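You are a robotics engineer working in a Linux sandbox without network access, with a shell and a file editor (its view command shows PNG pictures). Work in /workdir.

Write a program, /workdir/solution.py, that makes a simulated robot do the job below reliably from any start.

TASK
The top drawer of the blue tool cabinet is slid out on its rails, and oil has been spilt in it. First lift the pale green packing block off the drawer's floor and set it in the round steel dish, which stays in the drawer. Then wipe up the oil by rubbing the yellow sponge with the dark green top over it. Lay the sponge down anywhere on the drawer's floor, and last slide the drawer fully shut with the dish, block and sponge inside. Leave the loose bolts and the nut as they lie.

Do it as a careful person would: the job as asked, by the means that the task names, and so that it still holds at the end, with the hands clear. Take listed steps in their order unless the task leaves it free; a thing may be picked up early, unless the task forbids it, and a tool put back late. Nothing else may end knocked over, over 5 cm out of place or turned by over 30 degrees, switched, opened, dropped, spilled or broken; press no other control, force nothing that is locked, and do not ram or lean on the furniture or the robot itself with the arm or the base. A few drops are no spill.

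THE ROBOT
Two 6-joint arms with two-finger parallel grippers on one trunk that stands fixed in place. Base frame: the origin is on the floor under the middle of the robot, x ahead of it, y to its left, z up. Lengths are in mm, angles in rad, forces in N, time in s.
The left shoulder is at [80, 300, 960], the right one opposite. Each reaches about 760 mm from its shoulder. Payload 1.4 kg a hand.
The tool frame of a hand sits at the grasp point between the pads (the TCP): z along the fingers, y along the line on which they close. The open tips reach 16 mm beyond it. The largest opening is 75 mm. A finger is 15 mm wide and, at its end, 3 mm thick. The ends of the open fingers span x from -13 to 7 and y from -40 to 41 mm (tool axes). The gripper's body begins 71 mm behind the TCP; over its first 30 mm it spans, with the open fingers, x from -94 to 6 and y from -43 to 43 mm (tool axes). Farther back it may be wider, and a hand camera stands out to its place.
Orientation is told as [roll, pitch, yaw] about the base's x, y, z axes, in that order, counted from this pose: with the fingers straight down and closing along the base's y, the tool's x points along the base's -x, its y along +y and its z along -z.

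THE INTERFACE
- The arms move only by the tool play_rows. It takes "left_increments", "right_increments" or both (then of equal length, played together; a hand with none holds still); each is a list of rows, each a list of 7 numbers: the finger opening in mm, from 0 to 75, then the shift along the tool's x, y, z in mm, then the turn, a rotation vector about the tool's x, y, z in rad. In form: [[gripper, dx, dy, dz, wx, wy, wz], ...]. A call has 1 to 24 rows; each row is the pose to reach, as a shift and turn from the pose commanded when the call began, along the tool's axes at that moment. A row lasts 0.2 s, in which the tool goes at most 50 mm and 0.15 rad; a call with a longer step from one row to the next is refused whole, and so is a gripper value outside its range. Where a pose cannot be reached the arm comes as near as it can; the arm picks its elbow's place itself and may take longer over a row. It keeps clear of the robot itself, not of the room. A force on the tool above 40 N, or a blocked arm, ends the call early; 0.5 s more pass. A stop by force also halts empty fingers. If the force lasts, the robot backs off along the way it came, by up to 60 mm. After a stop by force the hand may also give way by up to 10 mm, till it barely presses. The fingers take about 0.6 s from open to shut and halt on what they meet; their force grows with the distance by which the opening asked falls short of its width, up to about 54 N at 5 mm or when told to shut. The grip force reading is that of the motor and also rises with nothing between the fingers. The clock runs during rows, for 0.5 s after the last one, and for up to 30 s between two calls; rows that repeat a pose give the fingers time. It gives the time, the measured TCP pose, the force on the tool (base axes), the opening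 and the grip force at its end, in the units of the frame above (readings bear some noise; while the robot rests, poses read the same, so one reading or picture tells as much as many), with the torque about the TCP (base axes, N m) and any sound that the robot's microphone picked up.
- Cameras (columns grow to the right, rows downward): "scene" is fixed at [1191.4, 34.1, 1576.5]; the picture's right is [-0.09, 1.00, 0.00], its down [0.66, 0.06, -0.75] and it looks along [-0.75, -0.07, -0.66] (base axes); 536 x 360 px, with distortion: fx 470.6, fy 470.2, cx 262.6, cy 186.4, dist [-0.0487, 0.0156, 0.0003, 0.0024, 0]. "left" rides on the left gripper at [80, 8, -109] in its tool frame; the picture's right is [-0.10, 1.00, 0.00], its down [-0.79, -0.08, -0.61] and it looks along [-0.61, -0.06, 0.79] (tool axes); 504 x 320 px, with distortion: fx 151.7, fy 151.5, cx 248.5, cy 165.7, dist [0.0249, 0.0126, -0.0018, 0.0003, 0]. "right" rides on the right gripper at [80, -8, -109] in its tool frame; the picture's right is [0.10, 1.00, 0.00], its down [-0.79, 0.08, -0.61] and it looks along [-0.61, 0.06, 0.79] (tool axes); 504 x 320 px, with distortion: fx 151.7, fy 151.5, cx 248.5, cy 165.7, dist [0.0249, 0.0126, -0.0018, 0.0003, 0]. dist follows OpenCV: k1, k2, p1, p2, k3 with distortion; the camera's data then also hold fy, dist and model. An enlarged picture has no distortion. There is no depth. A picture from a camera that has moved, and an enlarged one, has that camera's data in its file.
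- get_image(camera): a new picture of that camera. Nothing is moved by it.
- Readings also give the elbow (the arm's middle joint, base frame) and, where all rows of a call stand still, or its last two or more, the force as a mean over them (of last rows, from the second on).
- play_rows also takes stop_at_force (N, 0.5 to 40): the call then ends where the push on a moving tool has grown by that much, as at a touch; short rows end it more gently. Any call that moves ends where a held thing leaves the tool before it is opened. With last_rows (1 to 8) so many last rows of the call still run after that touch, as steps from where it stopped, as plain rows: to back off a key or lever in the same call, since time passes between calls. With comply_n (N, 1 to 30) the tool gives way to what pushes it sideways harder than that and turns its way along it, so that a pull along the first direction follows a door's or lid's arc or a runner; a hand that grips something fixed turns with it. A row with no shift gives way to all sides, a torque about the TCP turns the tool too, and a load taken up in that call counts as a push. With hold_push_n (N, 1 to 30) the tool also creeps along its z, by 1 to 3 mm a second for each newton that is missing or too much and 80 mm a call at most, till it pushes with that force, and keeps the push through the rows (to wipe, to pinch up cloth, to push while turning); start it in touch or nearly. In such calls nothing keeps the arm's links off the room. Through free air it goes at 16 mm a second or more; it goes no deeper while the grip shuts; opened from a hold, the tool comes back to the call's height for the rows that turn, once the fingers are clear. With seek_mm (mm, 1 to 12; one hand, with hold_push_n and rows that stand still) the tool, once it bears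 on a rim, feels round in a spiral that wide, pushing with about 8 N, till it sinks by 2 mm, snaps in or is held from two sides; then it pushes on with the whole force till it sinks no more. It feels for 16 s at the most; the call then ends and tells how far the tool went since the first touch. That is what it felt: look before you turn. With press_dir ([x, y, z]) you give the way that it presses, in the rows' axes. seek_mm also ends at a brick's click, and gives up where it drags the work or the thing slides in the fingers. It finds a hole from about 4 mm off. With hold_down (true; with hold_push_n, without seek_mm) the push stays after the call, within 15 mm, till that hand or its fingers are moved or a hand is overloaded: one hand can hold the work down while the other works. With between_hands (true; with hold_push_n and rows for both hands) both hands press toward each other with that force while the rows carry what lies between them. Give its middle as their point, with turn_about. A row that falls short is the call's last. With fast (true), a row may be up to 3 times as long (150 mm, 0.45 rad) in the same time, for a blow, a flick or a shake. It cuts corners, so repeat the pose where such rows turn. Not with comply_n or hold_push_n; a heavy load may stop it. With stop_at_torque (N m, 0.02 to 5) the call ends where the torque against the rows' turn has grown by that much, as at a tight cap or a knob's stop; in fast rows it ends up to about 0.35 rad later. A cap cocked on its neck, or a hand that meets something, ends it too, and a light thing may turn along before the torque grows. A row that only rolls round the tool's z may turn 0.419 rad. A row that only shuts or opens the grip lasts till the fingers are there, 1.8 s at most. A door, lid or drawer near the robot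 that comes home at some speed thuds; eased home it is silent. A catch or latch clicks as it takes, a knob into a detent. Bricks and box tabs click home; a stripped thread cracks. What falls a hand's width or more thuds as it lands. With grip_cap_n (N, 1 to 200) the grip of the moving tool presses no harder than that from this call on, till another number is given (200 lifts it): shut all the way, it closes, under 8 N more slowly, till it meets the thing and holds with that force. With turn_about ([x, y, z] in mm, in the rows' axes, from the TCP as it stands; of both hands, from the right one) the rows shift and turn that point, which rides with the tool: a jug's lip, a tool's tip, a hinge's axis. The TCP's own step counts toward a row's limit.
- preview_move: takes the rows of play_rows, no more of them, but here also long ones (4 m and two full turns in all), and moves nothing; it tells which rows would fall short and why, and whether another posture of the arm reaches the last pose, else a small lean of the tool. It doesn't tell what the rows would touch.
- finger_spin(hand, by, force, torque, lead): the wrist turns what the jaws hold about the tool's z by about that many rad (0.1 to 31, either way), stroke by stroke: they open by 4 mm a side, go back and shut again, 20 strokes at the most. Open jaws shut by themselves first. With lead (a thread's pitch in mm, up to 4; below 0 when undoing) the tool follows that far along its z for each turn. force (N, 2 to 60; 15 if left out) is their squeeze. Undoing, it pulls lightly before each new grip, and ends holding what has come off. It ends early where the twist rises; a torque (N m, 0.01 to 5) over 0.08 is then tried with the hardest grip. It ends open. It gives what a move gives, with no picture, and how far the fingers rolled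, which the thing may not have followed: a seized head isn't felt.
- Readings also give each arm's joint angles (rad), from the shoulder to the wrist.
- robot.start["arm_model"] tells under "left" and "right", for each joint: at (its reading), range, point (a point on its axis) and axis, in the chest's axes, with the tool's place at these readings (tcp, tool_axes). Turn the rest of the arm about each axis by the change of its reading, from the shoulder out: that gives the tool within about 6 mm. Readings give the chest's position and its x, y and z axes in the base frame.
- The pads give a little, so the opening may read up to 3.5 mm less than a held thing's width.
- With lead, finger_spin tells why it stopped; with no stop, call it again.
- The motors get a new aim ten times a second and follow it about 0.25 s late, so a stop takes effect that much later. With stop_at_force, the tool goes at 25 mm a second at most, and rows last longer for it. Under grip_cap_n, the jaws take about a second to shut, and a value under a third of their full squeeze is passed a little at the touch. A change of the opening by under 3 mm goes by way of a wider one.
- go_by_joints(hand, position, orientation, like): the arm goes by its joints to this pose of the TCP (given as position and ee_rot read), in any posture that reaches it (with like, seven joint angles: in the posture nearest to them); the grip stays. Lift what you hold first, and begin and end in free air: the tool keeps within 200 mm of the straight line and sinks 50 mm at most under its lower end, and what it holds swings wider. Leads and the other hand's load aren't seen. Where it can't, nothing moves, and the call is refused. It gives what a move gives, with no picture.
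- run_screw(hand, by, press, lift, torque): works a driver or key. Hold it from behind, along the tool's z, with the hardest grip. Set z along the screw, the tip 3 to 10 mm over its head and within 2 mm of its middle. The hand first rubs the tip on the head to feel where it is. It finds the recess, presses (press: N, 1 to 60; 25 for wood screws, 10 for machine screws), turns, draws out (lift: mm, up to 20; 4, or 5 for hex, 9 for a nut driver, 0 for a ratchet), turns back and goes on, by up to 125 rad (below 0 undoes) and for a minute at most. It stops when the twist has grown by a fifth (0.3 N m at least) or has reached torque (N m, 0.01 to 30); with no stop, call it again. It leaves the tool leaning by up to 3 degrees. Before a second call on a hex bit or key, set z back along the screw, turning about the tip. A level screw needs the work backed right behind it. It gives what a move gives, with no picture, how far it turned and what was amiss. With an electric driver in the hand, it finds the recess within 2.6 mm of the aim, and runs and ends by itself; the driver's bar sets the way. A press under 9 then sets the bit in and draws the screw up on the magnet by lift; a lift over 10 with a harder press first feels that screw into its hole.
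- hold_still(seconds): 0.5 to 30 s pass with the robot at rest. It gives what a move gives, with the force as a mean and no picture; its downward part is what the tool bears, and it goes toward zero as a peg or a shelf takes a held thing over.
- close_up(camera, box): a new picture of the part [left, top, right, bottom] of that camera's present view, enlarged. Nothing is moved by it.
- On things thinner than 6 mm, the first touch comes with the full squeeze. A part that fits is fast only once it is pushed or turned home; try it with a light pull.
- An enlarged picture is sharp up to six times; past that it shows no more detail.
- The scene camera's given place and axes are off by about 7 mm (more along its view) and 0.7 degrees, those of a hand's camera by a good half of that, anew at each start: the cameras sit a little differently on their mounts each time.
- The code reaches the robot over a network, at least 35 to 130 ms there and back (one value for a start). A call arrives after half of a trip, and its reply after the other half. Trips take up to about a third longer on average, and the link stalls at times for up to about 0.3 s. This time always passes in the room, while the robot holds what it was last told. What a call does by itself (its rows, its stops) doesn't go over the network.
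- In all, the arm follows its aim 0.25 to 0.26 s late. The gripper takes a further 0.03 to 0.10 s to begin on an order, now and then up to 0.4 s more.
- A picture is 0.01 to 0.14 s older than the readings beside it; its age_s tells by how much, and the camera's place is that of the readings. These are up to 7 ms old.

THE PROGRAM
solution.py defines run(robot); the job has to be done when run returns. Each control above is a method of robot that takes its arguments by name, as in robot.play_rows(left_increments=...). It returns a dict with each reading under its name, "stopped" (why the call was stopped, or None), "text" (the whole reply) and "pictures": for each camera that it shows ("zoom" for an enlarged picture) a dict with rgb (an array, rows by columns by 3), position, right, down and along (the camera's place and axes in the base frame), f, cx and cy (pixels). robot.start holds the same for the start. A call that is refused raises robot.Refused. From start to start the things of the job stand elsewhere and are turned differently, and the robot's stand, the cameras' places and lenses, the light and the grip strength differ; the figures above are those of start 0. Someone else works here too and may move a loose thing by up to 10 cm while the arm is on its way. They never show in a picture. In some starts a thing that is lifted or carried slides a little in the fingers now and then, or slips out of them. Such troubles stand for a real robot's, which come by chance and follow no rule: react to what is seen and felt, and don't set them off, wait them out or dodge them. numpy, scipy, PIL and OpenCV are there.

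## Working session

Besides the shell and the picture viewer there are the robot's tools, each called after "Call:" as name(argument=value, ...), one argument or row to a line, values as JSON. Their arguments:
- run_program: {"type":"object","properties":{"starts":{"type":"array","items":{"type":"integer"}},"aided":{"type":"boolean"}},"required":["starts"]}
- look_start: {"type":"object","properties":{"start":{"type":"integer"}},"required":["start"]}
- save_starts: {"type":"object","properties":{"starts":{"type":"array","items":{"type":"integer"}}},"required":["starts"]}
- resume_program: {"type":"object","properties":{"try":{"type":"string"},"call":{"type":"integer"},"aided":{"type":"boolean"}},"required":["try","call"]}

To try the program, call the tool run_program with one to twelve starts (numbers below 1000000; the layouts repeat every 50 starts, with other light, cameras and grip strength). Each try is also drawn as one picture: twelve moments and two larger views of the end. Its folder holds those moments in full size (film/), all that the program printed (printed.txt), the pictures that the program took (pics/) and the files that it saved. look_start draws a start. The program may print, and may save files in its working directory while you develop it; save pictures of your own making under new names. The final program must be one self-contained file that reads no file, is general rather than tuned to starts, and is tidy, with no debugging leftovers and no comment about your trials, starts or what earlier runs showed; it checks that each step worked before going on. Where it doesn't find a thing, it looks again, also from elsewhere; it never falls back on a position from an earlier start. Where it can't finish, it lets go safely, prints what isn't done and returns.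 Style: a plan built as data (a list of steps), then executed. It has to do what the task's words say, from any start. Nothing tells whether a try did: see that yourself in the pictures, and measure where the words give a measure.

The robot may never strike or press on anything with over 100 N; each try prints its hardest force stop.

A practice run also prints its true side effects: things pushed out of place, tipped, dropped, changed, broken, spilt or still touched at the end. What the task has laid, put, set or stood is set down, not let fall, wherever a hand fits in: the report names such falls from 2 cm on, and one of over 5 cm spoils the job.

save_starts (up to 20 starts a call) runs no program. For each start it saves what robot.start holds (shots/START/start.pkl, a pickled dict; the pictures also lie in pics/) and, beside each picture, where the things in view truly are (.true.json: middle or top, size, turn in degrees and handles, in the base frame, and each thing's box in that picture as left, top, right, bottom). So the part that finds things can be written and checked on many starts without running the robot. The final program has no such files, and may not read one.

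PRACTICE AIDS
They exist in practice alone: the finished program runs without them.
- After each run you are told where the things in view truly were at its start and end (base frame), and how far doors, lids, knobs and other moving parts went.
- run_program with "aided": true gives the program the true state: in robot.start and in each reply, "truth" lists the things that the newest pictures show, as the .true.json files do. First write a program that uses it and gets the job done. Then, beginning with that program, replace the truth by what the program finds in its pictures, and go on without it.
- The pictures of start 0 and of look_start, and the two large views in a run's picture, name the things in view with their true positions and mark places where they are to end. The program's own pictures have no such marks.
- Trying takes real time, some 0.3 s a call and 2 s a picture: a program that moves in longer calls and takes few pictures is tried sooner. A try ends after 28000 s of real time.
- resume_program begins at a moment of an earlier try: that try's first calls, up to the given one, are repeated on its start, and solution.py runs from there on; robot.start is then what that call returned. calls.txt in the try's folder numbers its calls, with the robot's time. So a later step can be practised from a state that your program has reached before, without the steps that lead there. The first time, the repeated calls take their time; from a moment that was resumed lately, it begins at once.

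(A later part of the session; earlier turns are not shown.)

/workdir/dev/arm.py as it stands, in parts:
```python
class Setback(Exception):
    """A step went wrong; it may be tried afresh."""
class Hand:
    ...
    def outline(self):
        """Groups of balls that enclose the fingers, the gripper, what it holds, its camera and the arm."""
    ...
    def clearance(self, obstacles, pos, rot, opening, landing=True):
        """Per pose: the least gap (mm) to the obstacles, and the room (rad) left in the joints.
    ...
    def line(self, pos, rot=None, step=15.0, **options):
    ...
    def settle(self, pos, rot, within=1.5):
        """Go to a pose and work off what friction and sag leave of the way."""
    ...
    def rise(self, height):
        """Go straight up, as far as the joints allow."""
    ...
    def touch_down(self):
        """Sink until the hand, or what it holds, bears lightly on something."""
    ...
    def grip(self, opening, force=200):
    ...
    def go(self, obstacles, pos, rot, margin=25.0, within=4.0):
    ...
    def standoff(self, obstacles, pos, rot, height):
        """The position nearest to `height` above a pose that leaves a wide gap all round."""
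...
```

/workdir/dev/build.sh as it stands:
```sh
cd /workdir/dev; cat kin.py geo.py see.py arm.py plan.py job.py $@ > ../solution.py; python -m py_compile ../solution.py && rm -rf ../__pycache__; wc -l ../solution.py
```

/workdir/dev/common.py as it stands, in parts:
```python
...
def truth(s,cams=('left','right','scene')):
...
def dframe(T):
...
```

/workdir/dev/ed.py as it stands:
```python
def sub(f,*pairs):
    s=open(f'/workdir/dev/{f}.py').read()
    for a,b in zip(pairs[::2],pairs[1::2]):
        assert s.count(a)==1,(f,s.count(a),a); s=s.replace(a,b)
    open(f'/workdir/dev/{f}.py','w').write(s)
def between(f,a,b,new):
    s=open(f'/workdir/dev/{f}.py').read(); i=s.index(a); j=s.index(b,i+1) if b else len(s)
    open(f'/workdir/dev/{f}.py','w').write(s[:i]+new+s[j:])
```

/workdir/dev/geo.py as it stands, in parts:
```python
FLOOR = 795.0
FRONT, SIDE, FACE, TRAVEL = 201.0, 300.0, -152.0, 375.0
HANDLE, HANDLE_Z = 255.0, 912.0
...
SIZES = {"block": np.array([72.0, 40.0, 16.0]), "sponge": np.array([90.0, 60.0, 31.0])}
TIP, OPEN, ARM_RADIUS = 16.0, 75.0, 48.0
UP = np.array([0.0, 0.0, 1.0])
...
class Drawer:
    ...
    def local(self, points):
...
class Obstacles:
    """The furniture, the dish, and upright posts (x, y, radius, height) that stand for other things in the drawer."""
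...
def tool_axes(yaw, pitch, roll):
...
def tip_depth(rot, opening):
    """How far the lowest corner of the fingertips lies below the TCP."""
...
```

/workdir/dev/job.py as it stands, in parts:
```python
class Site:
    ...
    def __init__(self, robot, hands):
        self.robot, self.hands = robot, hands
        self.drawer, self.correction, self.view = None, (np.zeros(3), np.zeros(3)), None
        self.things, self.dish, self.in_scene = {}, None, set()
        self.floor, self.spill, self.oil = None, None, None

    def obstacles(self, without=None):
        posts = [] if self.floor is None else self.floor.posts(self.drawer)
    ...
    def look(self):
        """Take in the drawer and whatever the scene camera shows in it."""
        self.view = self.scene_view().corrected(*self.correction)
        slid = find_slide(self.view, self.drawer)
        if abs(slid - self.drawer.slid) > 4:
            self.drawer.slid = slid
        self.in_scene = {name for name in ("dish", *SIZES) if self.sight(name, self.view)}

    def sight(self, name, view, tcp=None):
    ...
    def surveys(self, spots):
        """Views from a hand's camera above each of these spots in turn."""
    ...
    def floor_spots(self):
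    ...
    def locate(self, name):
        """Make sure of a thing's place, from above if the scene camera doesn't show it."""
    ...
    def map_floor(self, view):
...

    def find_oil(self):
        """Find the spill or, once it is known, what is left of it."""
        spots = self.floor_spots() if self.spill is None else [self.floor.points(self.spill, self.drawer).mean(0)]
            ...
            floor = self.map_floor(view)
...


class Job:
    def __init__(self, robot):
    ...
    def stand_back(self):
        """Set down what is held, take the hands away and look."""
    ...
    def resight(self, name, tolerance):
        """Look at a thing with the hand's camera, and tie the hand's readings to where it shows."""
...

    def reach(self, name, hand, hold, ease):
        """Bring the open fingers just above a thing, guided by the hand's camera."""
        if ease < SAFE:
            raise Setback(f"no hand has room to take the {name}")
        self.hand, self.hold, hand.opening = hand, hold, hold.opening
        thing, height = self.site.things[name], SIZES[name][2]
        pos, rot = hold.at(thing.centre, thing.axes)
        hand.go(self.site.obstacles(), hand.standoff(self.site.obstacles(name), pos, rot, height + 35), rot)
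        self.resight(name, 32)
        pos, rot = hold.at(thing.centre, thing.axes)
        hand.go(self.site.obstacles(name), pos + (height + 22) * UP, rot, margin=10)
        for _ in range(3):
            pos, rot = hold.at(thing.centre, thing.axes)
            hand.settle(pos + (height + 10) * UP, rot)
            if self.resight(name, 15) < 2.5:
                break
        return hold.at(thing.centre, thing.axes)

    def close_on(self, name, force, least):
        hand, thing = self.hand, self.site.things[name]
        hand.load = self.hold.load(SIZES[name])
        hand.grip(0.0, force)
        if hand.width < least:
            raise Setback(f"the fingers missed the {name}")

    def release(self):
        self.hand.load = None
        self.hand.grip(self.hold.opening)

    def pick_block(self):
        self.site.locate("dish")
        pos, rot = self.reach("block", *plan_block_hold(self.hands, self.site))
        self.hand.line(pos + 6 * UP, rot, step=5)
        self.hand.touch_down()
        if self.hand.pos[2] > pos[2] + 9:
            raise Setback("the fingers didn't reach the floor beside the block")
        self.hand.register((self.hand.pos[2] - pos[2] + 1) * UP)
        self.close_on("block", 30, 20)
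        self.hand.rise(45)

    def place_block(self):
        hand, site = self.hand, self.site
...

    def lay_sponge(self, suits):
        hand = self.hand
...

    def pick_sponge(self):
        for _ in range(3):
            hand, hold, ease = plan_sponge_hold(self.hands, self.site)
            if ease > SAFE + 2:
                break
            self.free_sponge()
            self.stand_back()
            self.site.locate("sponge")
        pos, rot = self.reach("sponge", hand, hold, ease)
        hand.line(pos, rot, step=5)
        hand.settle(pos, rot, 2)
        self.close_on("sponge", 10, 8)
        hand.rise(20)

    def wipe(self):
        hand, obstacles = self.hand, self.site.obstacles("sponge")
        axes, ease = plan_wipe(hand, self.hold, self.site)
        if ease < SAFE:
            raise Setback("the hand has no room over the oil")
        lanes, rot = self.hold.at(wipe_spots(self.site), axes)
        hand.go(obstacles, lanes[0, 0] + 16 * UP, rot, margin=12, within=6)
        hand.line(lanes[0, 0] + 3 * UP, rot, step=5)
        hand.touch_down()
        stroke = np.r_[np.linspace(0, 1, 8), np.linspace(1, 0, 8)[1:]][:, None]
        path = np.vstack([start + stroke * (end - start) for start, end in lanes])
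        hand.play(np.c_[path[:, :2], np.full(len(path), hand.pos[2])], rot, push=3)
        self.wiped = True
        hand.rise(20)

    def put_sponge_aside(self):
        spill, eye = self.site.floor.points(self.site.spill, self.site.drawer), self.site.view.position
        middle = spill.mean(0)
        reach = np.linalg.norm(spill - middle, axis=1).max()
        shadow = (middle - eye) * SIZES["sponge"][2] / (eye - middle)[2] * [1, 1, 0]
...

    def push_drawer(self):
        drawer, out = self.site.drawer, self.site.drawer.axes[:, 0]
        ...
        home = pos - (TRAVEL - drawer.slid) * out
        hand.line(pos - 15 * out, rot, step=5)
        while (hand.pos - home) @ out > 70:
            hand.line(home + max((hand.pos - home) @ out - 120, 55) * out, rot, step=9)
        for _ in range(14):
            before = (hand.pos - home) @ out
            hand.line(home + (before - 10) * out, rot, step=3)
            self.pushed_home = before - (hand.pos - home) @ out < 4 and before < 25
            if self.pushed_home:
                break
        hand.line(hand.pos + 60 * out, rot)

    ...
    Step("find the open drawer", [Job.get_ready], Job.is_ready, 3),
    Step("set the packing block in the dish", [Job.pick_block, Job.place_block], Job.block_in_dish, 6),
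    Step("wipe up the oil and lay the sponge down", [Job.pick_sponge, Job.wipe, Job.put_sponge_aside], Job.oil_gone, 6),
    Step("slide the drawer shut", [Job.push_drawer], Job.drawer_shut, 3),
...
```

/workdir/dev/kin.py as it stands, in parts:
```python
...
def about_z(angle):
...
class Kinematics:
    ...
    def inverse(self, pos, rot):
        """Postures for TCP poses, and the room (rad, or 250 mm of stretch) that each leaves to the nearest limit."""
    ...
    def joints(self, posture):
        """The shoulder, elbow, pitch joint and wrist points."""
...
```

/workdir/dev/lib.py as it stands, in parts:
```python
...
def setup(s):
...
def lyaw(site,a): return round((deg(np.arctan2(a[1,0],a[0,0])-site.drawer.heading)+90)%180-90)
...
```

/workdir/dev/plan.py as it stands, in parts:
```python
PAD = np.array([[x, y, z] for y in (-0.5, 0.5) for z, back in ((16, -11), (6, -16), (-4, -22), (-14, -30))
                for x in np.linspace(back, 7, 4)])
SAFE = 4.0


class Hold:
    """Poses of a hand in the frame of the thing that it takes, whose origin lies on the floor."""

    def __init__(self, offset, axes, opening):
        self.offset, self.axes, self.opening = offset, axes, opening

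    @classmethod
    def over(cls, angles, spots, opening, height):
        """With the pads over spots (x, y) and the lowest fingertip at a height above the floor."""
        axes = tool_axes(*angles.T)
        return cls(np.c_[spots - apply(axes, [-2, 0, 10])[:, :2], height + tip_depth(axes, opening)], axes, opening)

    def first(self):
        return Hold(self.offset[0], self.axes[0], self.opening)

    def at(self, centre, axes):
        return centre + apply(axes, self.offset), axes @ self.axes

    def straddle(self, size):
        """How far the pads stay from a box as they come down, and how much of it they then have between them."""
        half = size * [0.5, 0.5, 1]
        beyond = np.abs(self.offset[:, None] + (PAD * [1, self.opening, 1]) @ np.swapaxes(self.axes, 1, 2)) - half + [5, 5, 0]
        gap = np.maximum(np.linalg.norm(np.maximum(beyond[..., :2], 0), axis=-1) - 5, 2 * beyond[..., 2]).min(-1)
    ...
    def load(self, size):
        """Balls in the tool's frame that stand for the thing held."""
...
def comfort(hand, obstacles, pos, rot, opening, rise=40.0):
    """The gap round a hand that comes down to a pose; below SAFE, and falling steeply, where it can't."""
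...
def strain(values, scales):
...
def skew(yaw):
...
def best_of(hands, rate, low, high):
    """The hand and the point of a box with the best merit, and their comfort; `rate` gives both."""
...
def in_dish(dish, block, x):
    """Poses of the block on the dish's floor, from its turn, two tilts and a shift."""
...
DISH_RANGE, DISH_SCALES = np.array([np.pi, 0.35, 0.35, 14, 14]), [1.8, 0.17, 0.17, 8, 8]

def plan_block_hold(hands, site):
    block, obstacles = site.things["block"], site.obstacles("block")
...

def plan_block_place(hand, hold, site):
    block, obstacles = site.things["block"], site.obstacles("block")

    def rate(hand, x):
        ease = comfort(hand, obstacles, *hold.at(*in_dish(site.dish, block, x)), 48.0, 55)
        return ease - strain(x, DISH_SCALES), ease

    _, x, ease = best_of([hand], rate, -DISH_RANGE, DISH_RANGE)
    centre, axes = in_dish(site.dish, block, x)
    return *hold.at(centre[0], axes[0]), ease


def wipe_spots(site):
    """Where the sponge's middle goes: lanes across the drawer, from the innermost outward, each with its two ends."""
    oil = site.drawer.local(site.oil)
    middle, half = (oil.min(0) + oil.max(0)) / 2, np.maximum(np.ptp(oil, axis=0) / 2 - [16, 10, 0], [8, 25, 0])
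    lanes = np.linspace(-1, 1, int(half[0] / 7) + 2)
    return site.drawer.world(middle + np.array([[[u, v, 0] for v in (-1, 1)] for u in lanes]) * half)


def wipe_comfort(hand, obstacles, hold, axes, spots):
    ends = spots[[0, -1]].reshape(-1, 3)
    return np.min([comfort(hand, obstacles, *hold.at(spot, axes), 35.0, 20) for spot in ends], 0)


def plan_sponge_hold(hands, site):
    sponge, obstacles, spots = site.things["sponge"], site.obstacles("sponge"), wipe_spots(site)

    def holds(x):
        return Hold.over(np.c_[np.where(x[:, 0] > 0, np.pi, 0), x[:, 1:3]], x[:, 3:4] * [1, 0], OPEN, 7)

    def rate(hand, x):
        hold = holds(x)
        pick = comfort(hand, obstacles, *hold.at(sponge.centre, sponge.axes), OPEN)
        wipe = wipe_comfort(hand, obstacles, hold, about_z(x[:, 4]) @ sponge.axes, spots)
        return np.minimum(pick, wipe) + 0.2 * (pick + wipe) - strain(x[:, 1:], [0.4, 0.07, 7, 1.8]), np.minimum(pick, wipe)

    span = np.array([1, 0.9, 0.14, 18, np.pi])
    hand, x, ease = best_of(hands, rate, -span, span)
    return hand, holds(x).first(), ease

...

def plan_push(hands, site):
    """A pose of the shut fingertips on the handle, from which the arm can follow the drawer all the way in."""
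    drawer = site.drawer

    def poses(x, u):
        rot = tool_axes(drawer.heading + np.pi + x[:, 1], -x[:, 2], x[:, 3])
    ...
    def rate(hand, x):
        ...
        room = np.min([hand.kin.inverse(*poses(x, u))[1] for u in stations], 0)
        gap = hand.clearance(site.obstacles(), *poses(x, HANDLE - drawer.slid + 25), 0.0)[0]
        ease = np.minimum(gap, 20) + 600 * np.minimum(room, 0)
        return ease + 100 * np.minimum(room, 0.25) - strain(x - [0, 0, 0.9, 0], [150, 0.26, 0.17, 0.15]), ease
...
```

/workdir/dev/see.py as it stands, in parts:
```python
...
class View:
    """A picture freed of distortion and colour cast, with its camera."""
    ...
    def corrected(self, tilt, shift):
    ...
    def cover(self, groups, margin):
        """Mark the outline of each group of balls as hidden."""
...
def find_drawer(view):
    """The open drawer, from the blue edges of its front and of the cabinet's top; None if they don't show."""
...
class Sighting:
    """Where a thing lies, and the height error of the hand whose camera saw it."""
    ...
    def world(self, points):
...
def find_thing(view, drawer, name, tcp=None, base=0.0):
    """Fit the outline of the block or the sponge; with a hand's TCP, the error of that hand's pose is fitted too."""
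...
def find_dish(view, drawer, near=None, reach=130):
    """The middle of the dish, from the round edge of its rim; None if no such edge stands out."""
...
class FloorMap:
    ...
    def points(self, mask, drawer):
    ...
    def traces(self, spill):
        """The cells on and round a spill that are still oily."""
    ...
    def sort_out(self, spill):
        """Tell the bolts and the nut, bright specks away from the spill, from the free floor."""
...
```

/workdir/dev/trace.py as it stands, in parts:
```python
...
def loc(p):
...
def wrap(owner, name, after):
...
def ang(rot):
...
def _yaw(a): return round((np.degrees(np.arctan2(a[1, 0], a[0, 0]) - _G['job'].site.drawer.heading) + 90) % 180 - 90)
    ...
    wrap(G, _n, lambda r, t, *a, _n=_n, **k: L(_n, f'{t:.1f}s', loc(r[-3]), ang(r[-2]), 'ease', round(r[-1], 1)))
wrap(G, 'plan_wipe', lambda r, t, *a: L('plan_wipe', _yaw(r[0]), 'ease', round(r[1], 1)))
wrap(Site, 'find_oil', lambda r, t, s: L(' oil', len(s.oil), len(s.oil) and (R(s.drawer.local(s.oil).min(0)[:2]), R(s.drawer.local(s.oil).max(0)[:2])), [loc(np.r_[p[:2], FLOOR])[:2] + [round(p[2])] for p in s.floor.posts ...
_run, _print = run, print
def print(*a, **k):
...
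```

```bash
cd /workdir/dev; cat > t7.py <<'E'
from lib import *
bad=[];E={'block':[],'sponge':[],'dish':[]}
for s in range(50):
    S=load(s);T=truth(s);R,o=dframe(T); job,ts,H=setup(s); v=View(S['pictures']['scene'])
    for h in H: v.cover(h.outline(),10)
    d,ti,sh=find_drawer(v); v=v.corrected(ti,sh)
    for n in ('block','sponge'):
        f=find_thing(v,d,n); t=ts.things[n]
        if f is None: bad.append((s,n)); continue
        e=[*(d.local(f.centre)-ts.drawer.local(t.centre))[:2],(lyaw(ts,f.axes)-lyaw(ts,t.axes)+90)%180-90]; E[n].append(e)
        if np.abs(e).max()>7: bad.append((s,n,np.round(e).tolist()))
    c=find_dish(v,d)
    if c is None: bad.append((s,'dish'))
    else: E['dish'].append((d.local(c)-ts.drawer.local(ts.dish))[:2])
print(bad); print({k:(np.mean(e,0).round(1),np.std(e,0).round(1)) for k,e in E.items()})
E
export OMP_NUM_THREADS=1 OPENBLAS_NUM_THREADS=1; python t7.py > a.txt 2>&1 &
sleep 3; cat > p2.py <<'E'
from ed import *
between('plan','    @classmethod','    def first','''    @classmethod
    def over(cls, name, angles, spots, opening):
        """With the fingertips near the floor, and the part of the pads that will bear centred on spots (x, y)."""
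        axes = tool_axes(*angles.T)
        pad = PAD @ np.swapaxes(axes, 1, 2)
        weight = np.maximum(pad[..., 2:].min(1, keepdims=True) + GRIPS[name].bite - pad[..., 2:], 0)
        middle = (weight * pad).sum(1) / weight.sum(1)
        return cls(np.c_[spots - middle[:, :2], GRIPS[name].height + tip_depth(axes, opening)], axes, opening)

    @classmethod
    def across(cls, name, x):
        """Across a thing's width, from the side that the hand faces, its skew, pitch and roll, and a shift lengthways."""
        angles = np.c_[np.where(x[:, 0] > 0, np.pi, 0) + x[:, 1], x[:, 2:4]]
        return cls.over(name, angles, x[:, 4:5] * [1, 0], GRIPS[name].opening)

''')
sub('plan','SAFE = 4.0\n','''SAFE = 4.0

# The block's sloping sides slip from fingers that don't close level and square; the sponge is forgiving.
Grip = collections.namedtuple("Grip", "opening height bite force span scales pinch_force pinch_span")
GRIPS = {"block": Grip(54.0, 1, 5, 20, np.array([1, 0.17, 0.85, 0.025, 9]), [0.1, 0.45, 0.02, 6],
                       5, np.array([np.pi, 1.0, 0.3, 16, 1])),
         "sponge": Grip(OPEN, 6, 24, 10, np.array([1, 0.08, 0.85, 0.14, 18]), [0.05, 0.35, 0.07, 7],
                        8, np.array([np.pi, 1.05, 0.5, 45, 30]))}
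''')
between('plan','def plan_block_hold','def plan_block_place','''def pick_comfort(hand, site, name, hold):
    """The comfort of taking a thing where it lies, and how much the hold repeats those tried there before."""
    thing = site.things[name]
    pos, rot = hold.at(thing.centre, thing.axes)
    repeats = sum(np.maximum(1 - np.linalg.norm(rot - tried, axis=(1, 2)) / 0.5, 0)
                  for side, centre, tried in site.tried if side == hand.side and np.linalg.norm(centre - thing.centre) < 20)
    return comfort(hand, site.obstacles(name), pos, rot, hold.opening), 6 * repeats


def dish_comfort(hand, site, hold, x):
    return comfort(hand, site.obstacles("block"), *hold.at(*in_dish(site.dish, site.things["block"], x)), 48.0, 55)


def plan_block_hold(hands, site):
    def rate(hand, x):
        hold = Hold.across("block", x)
        (pick, stale), place = pick_comfort(hand, site, "block", hold), dish_comfort(hand, site, hold, x[:, 5:])
        cost = stale + strain(x[:, 1:], [*GRIPS["block"].scales, *DISH_SCALES])
        return np.minimum(pick, place) + 0.2 * (pick + place) - cost, np.minimum(pick, place)

    span = np.r_[GRIPS["block"].span, DISH_RANGE]
    hand, x, ease = best_of(hands, rate, -span, span)
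    return hand, Hold.across("block", x).first(), ease


''')
between('plan','def plan_block_place','def plan_push','''def plan_block_place(hand, hold, site):
    def rate(hand, x):
        ease = dish_comfort(hand, site, hold, x)
        return ease - strain(x, DISH_SCALES), ease

    _, x, ease = best_of([hand], rate, -DISH_RANGE, DISH_RANGE)
    centre, axes = in_dish(site.dish, site.things["block"], x)
    return *hold.at(centre[0], axes[0]), ease


def wipe_lanes(site):
    """Where the sponge's middle goes: lanes across the drawer, from the innermost outward, each with its two ends."""
    oil = site.drawer.local(site.oil)
    middle, half = (oil.min(0) + oil.max(0)) / 2, np.maximum(np.ptp(oil, axis=0) / 2 + [-16, 15, 0], [8, 45, 0])
    lanes = np.linspace(-1, 1, int(half[0] / 9) + 2)
    return site.drawer.world(middle + np.array([[[u, v, 0] for v in (-1, 1)] for u in lanes]) * half)


def wipe_comfort(hand, site, hold, turns):
    obstacles, axes = site.obstacles("sponge"), about_z(turns) @ site.things["sponge"].axes
    ends = wipe_lanes(site)[[0, -1]].reshape(-1, 3)
    return np.min([comfort(hand, obstacles, *hold.at(end, axes), 40.0, 20) for end in ends], 0)


def plan_sponge_hold(hands, site):
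    def rate(hand, x):
        hold = Hold.across("sponge", x)
        (pick, stale), wipe = pick_comfort(hand, site, "sponge", hold), wipe_comfort(hand, site, hold, x[:, 5])
        cost = stale + strain(x[:, 1:], [*GRIPS["sponge"].scales, 1.8])
        return np.minimum(pick, wipe) + 0.2 * (pick + wipe) - cost, np.minimum(pick, wipe)

    span = np.r_[GRIPS["sponge"].span, np.pi]
    hand, x, ease = best_of(hands, rate, -span, span)
    return hand, Hold.across("sponge", x).first(), ease


def plan_wipe(hand, hold, site):
    """The hand's lanes and its turn for wiping. It trails the sponge behind it, since a pushed sponge jams."""
    turns = np.linspace(-np.pi, np.pi, 181)
    ease = wipe_comfort(hand, site, hold, turns)
    best = np.argmax(ease - (turns / 1.8) ** 2)
    lanes, rot = hold.at(wipe_lanes(site), about_z(turns[best]) @ site.things["sponge"].axes)
    middle = lanes.mean((0, 1))
    levers = hand.kin.joints(hand.kin.inverse(middle, rot)[0])[1:3] - middle
    leaning = (levers[:, 2] * [1, 6]) @ levers
    return lanes if leaning @ (lanes[0, 1] - lanes[0, 0]) > 0 else lanes[:, ::-1], rot, ease[best]


def plan_pinch(hands, site, name):
    """A hold that is good enough to slide a thing along the floor, for where no hand has room to take it properly."""

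    def holds(x):
        return Hold.over(name, x[:, :3], x[:, 3:5], opening)

    def rate(hand, x):
        hold = holds(x)
        (ease, stale), (gap, chord) = pick_comfort(hand, site, name, hold), hold.straddle(SIZES[name])
        lack = 3 * np.maximum(6 - gap, 0) + np.maximum(36 - chord, 0) + np.maximum(skew(x[:, 0]) - 50, 0)
        cost = strain(x[:, 1:3], [0.6, 0.2]) + (strain(x[:, 2:4], [0.12, 8]) + (skew(x[:, 0]) / 12) ** 2 if name == "block" else 0)
        return ease - lack - stale - cost, ease

    span, found = GRIPS[name].pinch_span, []
    for opening in (OPEN, 60.0):
        hand, x, ease = best_of(hands, rate, -span, span)
        found.append((rate(hand, x)[0][0], hand, holds(x).first(), ease))
    return max(found, key=lambda entry: entry[0])[1:]


def plan_lay(hand, hold, site, name, here, suits):
    """A pose in which a held thing lies on free floor; `suits` rates its centres and axes there, given three free numbers."""
    obstacles, drawer = site.obstacles(name), site.drawer
    footprint = np.array([[x, y, 0] for x in (-1, 0, 1) for y in (-1, 0, 1)]) * (SIZES[name] / 2 - 12)

    def placed(x):
        return drawer.world(np.c_[x[:, 1:3], np.full(len(x), FLOOR)]), about_z(x[:, 0]) @ here[1]

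    def rate(hand, x):
        centres, axes = placed(x)
        room = site.floor.room(centres[:, None] + footprint @ np.swapaxes(axes, 1, 2), drawer).min(1)
        ease = np.minimum(comfort(hand, obstacles, *hold.at(centres, axes), hold.opening), room - 14)
        return ease + suits(centres, axes, x[:, 3:]) - (x[:, 0] / 0.8) ** 2, ease

    low, high = [-np.pi, FACE + 60, 60 - SIDE, -1, -1, -1], [np.pi, FRONT - drawer.slid - 35, SIDE - 50, 1, 1, 1]
    _, x, ease = best_of([hand], rate, low, high)
    centres, axes = placed(x)
    return *hold.at(centres[0], axes[0]), ease


def gap_to(points, name, centres, axes):
    """How far a thing's outline stays from the nearest of some points on the floor."""
    beyond = np.abs((points - centres[:, None]) @ axes)[..., :2] - SIZES[name][:2] / 2
    return (np.linalg.norm(np.maximum(beyond, 0), axis=-1) + np.minimum(beyond.max(-1), 0)).min(1)


def plan_slide(hands, hand, hold, site, name):
    """Where to slide a pinched thing: nearby, clear of the oil, and so that a hand can then take it properly."""
    thing, obstacles, oil = site.things[name], site.obstacles(name), site.oil[::len(site.oil) // 60 + 1]

    def suits(centres, axes, free):
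        proper = Hold.across(name, np.c_[free[:, 0], 0 * free[:, 0], 0.7 * free[:, 1], np.zeros((len(free), 2))])
        eases = [[comfort(other, obstacles, *proper.at(centres, about_z(slip) @ axes), proper.opening) for slip in (-0.15, 0.15)]
                 + [dish_comfort(other, site, proper, np.outer(free[:, 2], [np.pi, 0, 0, 0, 0]))] * (name == "block") for other in hands]
        return (np.min(eases, 1).max(0) + 0.3 * np.minimum(gap_to(oil, name, centres, axes) - 8, 0)
                - strain(centres - thing.centre, SIZES[name][0] / 2) - 2 * free[:, 1] ** 2)

    return plan_lay(hand, hold, site, name, (thing.centre, thing.axes), suits)


def plan_aside(hand, hold, site):
    """Where to lay the sponge down so that the scene camera sees all of the spill's place."""
    axes, spill = hand.rot @ hold.axes.T, site.floor.points(site.spill, site.drawer)
    here = (hand.pos - axes @ hold.offset) * [1, 1, 0] + FLOOR * UP, about_z(np.arctan2(axes[1, 0], axes[0, 0]))
    sight = (site.view.position - spill.mean(0))
    spill = spill[::len(spill) // 40 + 1]
    spill = np.vstack([spill, spill + sight * SIZES["sponge"][2] / sight[2]])

    def suits(centres, axes, _):
        return 0.5 * np.minimum(gap_to(spill, "sponge", centres, axes) - 22, 0) - strain(centres - here[0], 100)

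    return plan_lay(hand, hold, site, "sponge", here, suits)


''')
sub('plan','''        gap = hand.clearance(site.obstacles(), *poses(x, HANDLE - drawer.slid + 25), 0.0)[0]
''','''        gap = np.minimum(hand.clearance(site.obstacles(), *poses(x, HANDLE - drawer.slid + 25), 0.0)[0],
                         hand.clearance(Obstacles(shut), *poses(x, HANDLE - TRAVEL + 25), 0.0)[0])
''','''    drawer = site.drawer

    def poses(x, u):''','''    drawer, shut = site.drawer, copy.copy(site.drawer)
    shut.slid = TRAVEL

    def poses(x, u):''')

sub('job','''        self.floor, self.spill, self.oil = None, None, None
''','''        self.floor, self.spill, self.oil = None, None, None
        self.tried = []
''',
'''        self.in_scene = {name for name in ("dish", *SIZES) if self.sight(name, self.view)}
''','''        self.in_scene = {name for name in ("dish", *SIZES) if self.drawer.slid < 200 and self.sight(name, self.view)}
''')
between('job','    def find_oil','class Job','''    def find_oil(self, afresh):
        """Find the spill afresh, or else what is left of it."""
        spots = self.floor_spots() if afresh else [self.floor.points(self.spill, self.drawer).mean(0)]
        for view, _ in itertools.chain([(self.view, None)], self.surveys(spots)):
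            floor = self.map_floor(view)
            spill = floor.spill() if afresh else None
            spill = self.spill if spill is None else spill
            if spill is not None and (afresh or floor.shown[spill].mean() > 0.9 or floor.traces(spill).sum() > 50):
                floor.sort_out(spill)
                self.floor, self.spill = floor, spill
                self.oil = floor.points(floor.traces(spill) | (spill & afresh), self.drawer)
                return
        raise Setback("the oil's place is not to be seen")


''')
between('job','    def reach','    def place_block','''    def reach(self, name, hand, hold, ease):
        """Bring the open fingers just above a thing, guided by the hand's camera."""
        if ease < SAFE:
            raise Setback(f"no hand has room to take the {name}")
        self.hand, self.hold, hand.opening = hand, hold, hold.opening
        thing, height, obstacles = self.site.things[name], SIZES[name][2], self.site.obstacles(name)
        pos, rot = hold.at(thing.centre, thing.axes)
        self.site.tried.append((hand.side, thing.centre, rot))
        hand.go(self.site.obstacles(), hand.standoff(obstacles, pos, rot, height + 35), rot)
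        self.resight(name, 32)
        pos, rot = hold.at(thing.centre, thing.axes)
        if hand.kin.inverse(pos, rot)[1] < -0.03:
            raise Setback(f"the {name} lies farther off than it seemed")
        hand.go(obstacles, pos + (height + 22) * UP, rot, margin=10)
        for _ in range(4):
            pos, rot = hold.at(thing.centre, thing.axes)
            hand.settle(pos + (height + 10) * UP, rot)
            if self.resight(name, 18) < 2.5:
                break
        return hold.at(thing.centre, thing.axes)

    def take(self, name, plan, force):
        """Lower the fingers round a thing and close them."""
        pos, rot = self.reach(name, *plan)
        hand = self.hand
        hand.line(pos + 8 * UP, rot, step=5)
        hand.settle(pos + (4 if name == "block" else 0) * UP, rot, 2)
        if name == "block":
            hand.touch_down()
        if hand.pos[2] > pos[2] + 9:
            raise Setback(f"the fingers didn't get down beside the {name}")
        hand.load = self.hold.load(SIZES[name])
        hand.grip(0.0, force)
        if hand.width < (20 if name == "block" else 4):
            raise Setback(f"the fingers missed the {name}")

    def release(self):
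        self.hand.load = None
        self.hand.grip(self.hold.opening)

    def bring_out(self, name):
        """Pinch a thing and slide it to where a hand can take it properly."""
        hand, hold, _ = plan = plan_pinch(self.hands, self.site, name)
        pos, rot, ease = plan_slide(self.hands, hand, hold, self.site, name)
        if ease < SAFE:
            raise Setback(f"there is no better place for the {name}")
        self.take(name, plan, GRIPS[name].pinch_force)
        pos[2] = hand.pos[2] + 3
        hand.line(pos, rot, step=5)
        hand.line(pos, rot, step=5)
        self.release()

    def pick(self, name, planner):
        for _ in range(3):
            plan = planner(self.hands, self.site)
            if plan[2] > SAFE + 2:
                break
            self.site.find_oil(not self.wiped)
            self.bring_out(name)
            self.stand_back()
            self.site.locate(name)
        self.take(name, plan, GRIPS[name].force)

    def pick_block(self):
        self.pick("block", plan_block_hold)
        self.hand.rise(40)

''')
between('job','    def lay_sponge','    def push_drawer','''    def pick_sponge(self):
        self.pick("sponge", plan_sponge_hold)
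        self.hand.rise(20)

    def wipe(self):
        hand, obstacles = self.hand, self.site.obstacles("sponge")
        lanes, rot, ease = plan_wipe(hand, self.hold, self.site)
        if ease < SAFE:
            raise Setback("the hand has no room over the oil")
        for start, end in [*lanes, *lanes[-2::-1]]:
            hand.go(obstacles, start + 16 * UP, rot, margin=12, within=6)
            hand.line(start + 2 * UP, rot, step=5)
            hand.touch_down()
            hand.line(np.r_[end[:2], hand.pos[2]], rot, step=8)
            hand.rise(20)
        self.wiped = True

    def put_sponge_aside(self):
        hand = self.hand
        pos, rot, ease = plan_aside(hand, self.hold, self.site)
        if ease < SAFE:
            raise Setback("there is no free place for the sponge")
        hand.go(self.site.obstacles("sponge"), pos + 14 * UP, rot, margin=12)
        hand.line(pos + 4 * UP, rot, step=5)
        hand.touch_down()
        self.release()

    def oil_gone(self):
        self.site.locate("sponge")
        self.site.find_oil(not self.wiped)
        return self.wiped and len(self.site.oil) < 25

''')
sub('job','''        hand.line(pos - 15 * out, rot, step=5)
        while (hand.pos - home) @ out > 70:
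            hand.line(home + max((hand.pos - home) @ out - 120, 55) * out, rot, step=9)
''','''        hand.line(pos - 15 * out, rot, step=5)
        for _ in range(6):
            if (hand.pos - home) @ out > 70:
                hand.line(home + max((hand.pos - home) @ out - 120, 55) * out, rot, step=9)
                drawer.slid = TRAVEL - (hand.pos - home) @ out
''','''            self.pushed_home = before - (hand.pos - home) @ out < 4 and before < 25
            if self.pushed_home:
                break
''','''            if before - (hand.pos - home) @ out < 4 and before < 25:
                self.pushed_home, drawer.slid = True, TRAVEL
                break
''','Job.block_in_dish, 6','Job.block_in_dish, 8','Job.oil_gone, 6','Job.oil_gone, 8')
sub('trace',"wrap(G, 'plan_wipe', lambda r, t, *a: L('plan_wipe', _yaw(r[0]), 'ease', round(r[1], 1)))","wrap(G, 'plan_wipe', lambda r, t, *a: L('plan_wipe', len(r[0]), loc(r[0][0, 0]), loc(r[0][-1, 1]), ang(r[1]), 'ease', round(r[2], 1)))",
"lambda r, t, s: L(' oil'","lambda r, t, s, *a: L(' oil'")
E
python p2.py; cat > f8.py <<'E'
from lib import *
class Fl:
    def posts(s,d): return [(*d.world([u,v,0])[:2],r,12.) for u,v,r in((-76,-90,32),(-62,215,32),(-63,49,11))]
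    def room(s,P,d):
        L=d.local(P); return np.min([np.hypot(P[...,0]-x,P[...,1]-y)-r for x,y,r,_ in s.posts(d)]+[FRONT-L[...,0],SIDE-abs(L[...,1]),L[...,0]-FACE,np.hypot(*(P-site.dish)[...,:2].T).T-83],0)
def desc(h,hold,e): return f"{h.side[0]} e{e:3.0f} sk{deg(np.arcsin(abs(hold.axes[0,1]))):3.0f} t{deg(np.arccos(-hold.axes[2,2])):3.0f} r{deg(np.arcsin(hold.axes[2,1])):3.0f}"
name=sys.argv[2]; planner=plan_block_hold if name=='block' else plan_sponge_hold
for s in range(int(sys.argv[1]),50,2):
    job,site,H=setup(s); site.floor=Fl(); t=np.linspace(0,6.28,30); site.oil=site.drawer.world(np.vstack([np.c_[85+k*40*np.cos(t),5+k*48*np.sin(t),t*0+FLOOR] for k in(.5,1)]))
    if name=='sponge': site.things['block'].centre=site.dish
    b=site.things[name]; out=f"{s:2d} {site.drawer.local(b.centre)[:2].round().astype(int)} {lyaw(site,b.axes):3d} "; p=planner(H,site); out+=desc(*p)
    if p[2]<6:
        t0=time.time(); q=plan_pinch(H,site,name); pos,rot,e=plan_slide(H,q[0],q[1],site,name); A=rot@q[1].axes.T; c=pos-A@q[1].offset
        site.things[name]=Sighting(*c[:2],np.arctan2(A[1,0],A[0,0])); out+=f" | pinch {desc(*q)} -> {site.drawer.local(c)[:2].round().astype(int)} {lyaw(site,A):3d} e{e:3.0f} {time.time()-t0:.0f}s | {desc(*planner(H,site))}"
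    print(out,flush=True)
E
wait; cat a.txt; (python f8.py 0 block > a.txt & python f8.py 1 block > b.txt; wait); sort -n a.txt b.txt
```

```text
[]
{'block': (array([ 0.4, -1.1, -0.1]), array([1.3, 2. , 1.6])), 'sponge': (array([ 1.2, -0.2, -0.2]), array([1.5, 2.8, 1.7])), 'dish': (array([-0.1,  0.3]), array([3.6, 2.8]))}
 0 [148 -67]  41 r e -1 sk 10 t 17 r  1 | pinch l e  7 sk 16 t 43 r -0 -> [121 -68]  86 e 15 5s | r e 15 sk  0 t  0 r -0
 1 [125 -63]  64 l e 15 sk  4 t 35 r -1
 2 [140 -69] -90 l e  7 sk  8 t 47 r  1
 3 [124 -74] -40 r e -1 sk 10 t  2 r -1 | pinch r e 15 sk 25 t  6 r -2 -> [112 -81] -76 e 15 5s | r e 15 sk  1 t  2 r  0
 4 [147 -61]  47 l e  6 sk 10 t 47 r -0
 5 [139 -70] -90 r e  6 sk  5 t 14 r -1 | pinch r e  9 sk 12 t 13 r  4 -> [125 -64] -87 e 10 6s | r e 15 sk  0 t  0 r -0
 6 [126 -74]  41 l e 15 sk 10 t 37 r -0
 7 [140 -69] -90 l e  4 sk  1 t  6 r -1 | pinch l e  6 sk  1 t  8 r -5 -> [126 -79] -81 e 15 5s | l e 15 sk  0 t  5 r -0
 8 [156 -62] -44 r e-57 sk  5 t 27 r -1 | pinch l e  9 sk 39 t 30 r -2 -> [ 70 -84] -30 e 13 5s | l e 15 sk  1 t  4 r -0
 9 [144 -49] -58 r e-16 sk 10 t  4 r -1 | pinch l e  7 sk 13 t 14 r -4 -> [123 -78] -77 e 15 4s | l e 15 sk  1 t  5 r -0
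10 [147 -80]   3 l e-37 sk 10 t 15 r -1 | pinch l e-10 sk 30 t 20 r -3 -> [102 -24]  63 e 15 4s | l e 15 sk  1 t  7 r -0
11 [140 -69] -90 l e  3 sk  0 t 17 r -1 | pinch l e  4 sk  0 t 16 r -3 -> [125 -80] -86 e 15 4s | l e 15 sk  0 t 15 r  0
12 [145 -51] -32 l e-49 sk  5 t 11 r  1 | pinch l e 11 sk 29 t  7 r -5 -> [118 -80] -70 e 14 4s | l e 15 sk  0 t  0 r  0
13 [147 -75] -16 l e 11 sk 10 t 27 r -1
14 [148 -53] -77 r e  2 sk  9 t 10 r -1 | pinch r e  3 sk  6 t  6 r -6 -> [127 -73]  78 e 14 4s | r e 15 sk  0 t 10 r  1
15 [132 -55] -80 r e 14 sk  4 t  3 r -0
16 [139 -70] -90 r e  6 sk  7 t 14 r -1
17 [148 -53] -77 l e-15 sk  5 t  5 r -1 | pinch l e -5 sk  8 t  6 r -5 -> [127 -85] -80 e 15 5s | l e 15 sk  0 t  3 r -0
18 [152 -78]  -1 l e 15 sk  3 t 40 r -0
19 [122 -78]  21 l e 15 sk  2 t 32 r -0
20 [147 -61]   9 l e 15 sk  2 t 40 r  1
21 [157 -64]  60 r e  5 sk  2 t 18 r  1 | pinch r e  7 sk  3 t 17 r  3 -> [122 -27] -89 e 15 4s | r e 15 sk  0 t  2 r  0
22 [151 -69]  83 r e -8 sk 10 t 15 r  1 | pinch r e  4 sk 17 t 18 r  4 -> [123 -24] -78 e 15 4s | r e 15 sk  0 t  4 r  0
23 [139 -70] -90 r e  6 sk  6 t 14 r -1 | pinch r e  9 sk  6 t  6 r  6 -> [125 -79] -85 e 15 5s | r e 15 sk  0 t  4 r  0
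24 [156 -59]  80 r e-14 sk 10 t 17 r  1 | pinch r e  5 sk 19 t 13 r  4 -> [124 -29] -89 e 13 4s | r e 15 sk  0 t  0 r  0
25 [158 -63]  84 r e-27 sk 10 t 19 r  1 | pinch r e  3 sk 25 t 15 r  4 -> [108 -84] -74 e 15 4s | l e 15 sk  0 t 15 r -0
26 [157 -71]  36 l e-57 sk  4 t 26 r -0 | pinch l e-22 sk 35 t 17 r  4 -> [108 -16]  75 e 11 4s | l e 15 sk  1 t 39 r -0
27 [148 -74] -29 l e-56 sk  6 t 33 r  0 | pinch l e 10 sk 24 t 22 r  2 -> [91 34] -69 e 15 4s | l e 15 sk  2 t 37 r  0
28 [156 -58]  88 l e-23 sk 10 t 30 r  1 | pinch l e  4 sk 33 t 24 r  3 -> [121 -17] -81 e 14 4s | l e 15 sk  0 t  3 r  0
29 [153 -62]  73 l e  4 sk  9 t 13 r  1 | pinch l e  7 sk 14 t 16 r  4 -> [128 -48]  78 e 11 4s | l e 15 sk  1 t  6 r  0
30 [151 -71]  55 l e  4 sk  3 t 48 r -1 | pinch l e  5 sk 18 t 19 r  3 -> [ 95 -75]  32 e 14 4s | l e 15 sk  0 t 16 r  0
31 [141 -87]  11 l e 15 sk  3 t 38 r  0
32 [156 -64]  29 l e  9 sk 10 t 44 r -0
33 [139 -70] -90 r e  6 sk  6 t 14 r -1
34 [136 -54] -46 r e  6 sk  1 t 39 r  1 | pinch r e 15 sk  2 t 44 r  0 -> [122 -67]  84 e 15 4s | l e 15 sk  0 t 41 r -0
35 [146 -52]  24 l e-57 sk  0 t 35 r -0 | pinch r e  6 sk 47 t 33 r 14 -> [136 -61]  10 e 11 4s | l e-57 sk  4 t 36 r -1
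36 [123 -64] -18 l e-45 sk 10 t 12 r  1 | pinch l e 11 sk 25 t 21 r -3 -> [ 47 -73] -43 e 15 4s | l e 15 sk  0 t 21 r -0
37 [140 -69] -90 l e  4 sk  1 t  6 r -1 | pinch l e  6 sk  0 t  8 r -5 -> [127 -75] -81 e 15 4s | l e 15 sk  0 t  5 r -0
38 [135 -67] -42 r e-14 sk 10 t  6 r -0 | pinch r e 13 sk 23 t  6 r -5 -> [117 -88] -78 e 13 5s | r e 15 sk  1 t  1 r -0
39 [135 -64] -30 r e-55 sk  4 t 32 r  0 | pinch r e 10 sk 32 t  6 r -3 -> [ 107 -101] -71 e 15 4s | l e 15 sk  0 t  9 r -0
40 [122 -70]   2 l e 10 sk  5 t 28 r  1
41 [149 -66] -19 r e-49 sk  5 t  6 r  1 | pinch l e 11 sk 28 t 43 r  1 -> [110 -76]  44 e 15 5s | l e 15 sk  2 t 27 r -0
42 [127 -68]  -3 l e 15 sk  5 t 28 r  0
43 [157 -75]  19 l e 15 sk  9 t 44 r  0
44 [138 -56]  20 l e 15 sk  0 t 24 r  0
45 [129 -77]  15 l e 15 sk  1 t 33 r -0
46 [148 -60]  80 r e  4 sk 10 t 14 r  1 | pinch r e  7 sk 13 t 15 r  4 -> [125 -34] -86 e 15 5s | r e 15 sk  0 t  0 r -0
47 [157 -62] -82 r e-38 sk  8 t  8 r -1 | pinch l e  2 sk 14 t 14 r-14 -> [127 -71] -80 e 13 4s | l e 15 sk  1 t  6 r -0
48 [152 -59]  33 l e 12 sk  8 t 45 r -1
49 [152 -81]  30 l e 10 sk  6 t 45 r  0
```

```bash
cd /workdir/dev; cat > p3.py <<'E'
from ed import *
between('plan','# The block\'s sloping','class Hold','''# The block's sloping sides slip from fingers that don't close level and square; the sponge is forgiving.
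Grip = collections.namedtuple("Grip", "opening height bite force span scales")
Pinch = collections.namedtuple("Pinch", "chord force span scales")
GRIPS = {"block": Grip(54.0, 1, 5, 20, np.array([1, 0.17, 0.85, 0.025, 9]), [0.1, 0.45, 0.02, 6]),
         "sponge": Grip(OPEN, 6, 24, 10, np.array([1, 0.08, 0.85, 0.14, 18]), [0.05, 0.35, 0.07, 7])}
PINCHES = {"block": Pinch(-np.inf, 5, np.array([np.pi, 1.0, 0.27, 18, 1]), [14, 0.6, 0.13, 9]),
           "sponge": Pinch(36, 8, np.array([np.pi, 1.05, 0.5, 45, 30]), [90, 0.6, 0.2, 90])}


''')
sub('plan','np.maximum(36 - chord, 0)','np.maximum(pinch.chord - chord, 0)',
'''        cost = strain(x[:, 1:3], [0.6, 0.2]) + (strain(x[:, 2:4], [0.12, 8]) + (skew(x[:, 0]) / 12) ** 2 if name == "block" else 0)
        return ease - lack - stale - cost, ease

    span, found = GRIPS[name].pinch_span, []
''','''        return ease - lack - stale - strain(np.c_[skew(x[:, 0]), x[:, 1:4]], pinch.scales), ease

    pinch, found = PINCHES[name], []
''','''        hand, x, ease = best_of(hands, rate, -span, span)
        found.append''','''        hand, x, ease = best_of(hands, rate, -pinch.span, pinch.span)
        found.append''','(OPEN, 60.0)','(OPEN, GRIPS[name].opening + 8 if name == "block" else 58.0)'.replace('GRIPS[name].opening + 8 if name == "block" else 58.0','58.0'),
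'0.3 * np.minimum(gap_to(oil','0.6 * np.minimum(gap_to(oil','- strain(centres - thing.centre, SIZES[name][0] / 2)','- np.linalg.norm(centres - thing.centre, axis=1) / 12',
'''    def suits(centres, axes, free):
''','''    def suits(centres, axes, free):
        dry = np.minimum(gap_to(oil, name, centres, axes), gap_to(oil, name, (centres + thing.centre) / 2, axes) + 8)
''','0.6 * np.minimum(gap_to(oil, name, centres, axes) - 8, 0)','0.6 * np.minimum(dry - 8, 0)')
sub('job','GRIPS[name].pinch_force','PINCHES[name].force')
E
python p3.py; export OMP_NUM_THREADS=1 OPENBLAS_NUM_THREADS=1; (python f8.py 0 block > a.txt & python f8.py 1 block > b.txt; wait); sort -n a.txt b.txt | grep pinch
```

```text
 0 [148 -67]  41 r e -1 sk 10 t 17 r  1 | pinch l e 14 sk 17 t 46 r -6 -> [130 -70]  84 e 14 4s | l e 15 sk  0 t 40 r -1
 3 [124 -74] -40 r e -1 sk 10 t  2 r -1 | pinch r e 15 sk 25 t  5 r -2 -> [112 -81] -75 e 15 4s | r e 15 sk  0 t  2 r  0
 5 [139 -70] -90 r e  6 sk  5 t 14 r -1 | pinch r e 15 sk  3 t 10 r 10 -> [126 -63] -86 e 13 4s | r e 15 sk  0 t  0 r  0
 7 [140 -69] -90 l e  4 sk  1 t  6 r -1 | pinch l e 15 sk  1 t 13 r-10 -> [127 -78] -80 e 15 7s | l e 15 sk  0 t  4 r -0
 8 [156 -62] -44 r e-57 sk  5 t 27 r -1 | pinch l e 13 sk 22 t 27 r-15 -> [ 63 -89] -23 e 15 4s | l e 15 sk  1 t  2 r  0
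 9 [144 -49] -58 r e-16 sk 10 t  4 r -1 | pinch l e 15 sk 10 t 15 r-12 -> [127 -78] -80 e 15 5s | l e 15 sk  1 t  5 r -0
10 [147 -80]   3 l e-37 sk 10 t 15 r -1 | pinch l e-10 sk 20 t 21 r -9 -> [103 -79]  75 e 13 4s | l e 15 sk  0 t  0 r  0
11 [140 -69] -90 l e  3 sk  0 t 17 r -1 | pinch l e 15 sk  3 t 22 r-10 -> [125 -80] -84 e 15 5s | l e 15 sk  0 t 15 r -0
12 [145 -51] -32 l e-49 sk  5 t 11 r  1 | pinch l e 15 sk 31 t 15 r-12 -> [133 -89] -68 e 10 4s | l e 15 sk  0 t  8 r -0
14 [148 -53] -77 r e  2 sk  9 t 10 r -1 | pinch l e 15 sk 13 t 26 r-15 -> [127 -78] -79 e 15 4s | r e 15 sk  0 t  0 r -0
17 [148 -53] -77 l e-15 sk  5 t  5 r -1 | pinch l e 15 sk  7 t 17 r-15 -> [127 -78] -81 e 15 4s | l e 15 sk  0 t  4 r  0
21 [157 -64]  60 r e  5 sk  2 t 18 r  1 | pinch l e 15 sk  8 t 47 r-12 -> [118 -84]  82 e 15 5s | r e 15 sk  0 t  1 r  0
22 [151 -69]  83 r e -8 sk 10 t 15 r  1 | pinch l e 15 sk 11 t 46 r-11 -> [127 -78] -81 e 15 4s | r e 15 sk  0 t  1 r  0
23 [139 -70] -90 r e  6 sk  6 t 14 r -1 | pinch r e 15 sk  3 t 11 r  9 -> [128 -61] -80 e 15 4s | r e 15 sk  0 t  2 r -0
24 [156 -59]  80 r e-14 sk 10 t 17 r  1 | pinch l e 15 sk 13 t 47 r-12 -> [121 -82]  89 e 15 4s | l e 15 sk  0 t 13 r  0
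25 [158 -63]  84 r e-27 sk 10 t 19 r  1 | pinch l e 10 sk  9 t 35 r-15 -> [113 -84]  79 e 15 4s | l e 15 sk  0 t 14 r  0
26 [157 -71]  36 l e-57 sk  4 t 26 r -0 | pinch r e  5 sk 47 t 34 r 15 -> [ 17 -63]   3 e 10 5s | l e 14 sk  4 t 45 r  0
27 [148 -74] -29 l e-56 sk  6 t 33 r  0 | pinch l e 11 sk 21 t 28 r  7 -> [116 -73] -78 e  2 4s | l e 15 sk  2 t 39 r -0
28 [156 -58]  88 l e-23 sk 10 t 30 r  1 | pinch l e  9 sk  6 t 36 r-15 -> [123 -80] -82 e  8 4s | l e 15 sk  0 t  3 r -0
29 [153 -62]  73 l e  4 sk  9 t 13 r  1 | pinch l e 13 sk 13 t 14 r  9 -> [127 -57] -80 e 10 5s | l e 15 sk  0 t  0 r -0
30 [151 -71]  55 l e  4 sk  3 t 48 r -1 | pinch l e 15 sk  6 t 47 r-10 -> [112 -83]  83 e 15 5s | l e 15 sk  0 t  3 r -0
34 [136 -54] -46 r e  6 sk  1 t 39 r  1 | pinch r e 15 sk 10 t 30 r  4 -> [38 67] -43 e 15 6s | l e 15 sk  3 t 42 r -0
35 [146 -52]  24 l e-57 sk  0 t 35 r -0 | pinch r e 13 sk 45 t 38 r 15 -> [143 -53]  26 e 14 5s | l e-57 sk  2 t 35 r -1
36 [123 -64] -18 l e-45 sk 10 t 12 r  1 | pinch l e 15 sk 13 t 29 r 11 -> [  93 -102]   0 e 15 6s | l e 15 sk  0 t  6 r  0
37 [140 -69] -90 l e  4 sk  1 t  6 r -1 | pinch l e 15 sk  0 t 14 r-10 -> [127 -75] -80 e 15 5s | l e 15 sk  0 t  5 r -0
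38 [135 -67] -42 r e-14 sk 10 t  6 r -0 | pinch r e 15 sk 24 t 15 r -8 -> [128 -83] -75 e 12 6s | r e 15 sk  1 t  4 r -0
39 [135 -64] -30 r e-55 sk  4 t 32 r  0 | pinch l e 15 sk 25 t 36 r 12 -> [ 88 -87]  39 e 15 5s | l e 15 sk  0 t 17 r  0
41 [149 -66] -19 r e-49 sk  5 t  6 r  1 | pinch l e 15 sk 17 t 41 r 12 -> [102 -85]  52 e 15 5s | l e 15 sk  1 t 17 r -0
46 [148 -60]  80 r e  4 sk 10 t 14 r  1 | pinch l e 15 sk  6 t 42 r-10 -> [127 -79] -81 e 15 5s | r e 15 sk  0 t  2 r  0
47 [157 -62] -82 r e-38 sk  8 t  8 r -1 | pinch l e 12 sk 19 t 50 r-15 -> [ 54 -86]  83 e 13 5s | l e 15 sk  2 t  6 r  0
```

```bash
cd /workdir; sh dev/build.sh trace.py
```

```text
1330 ../solution.py
```

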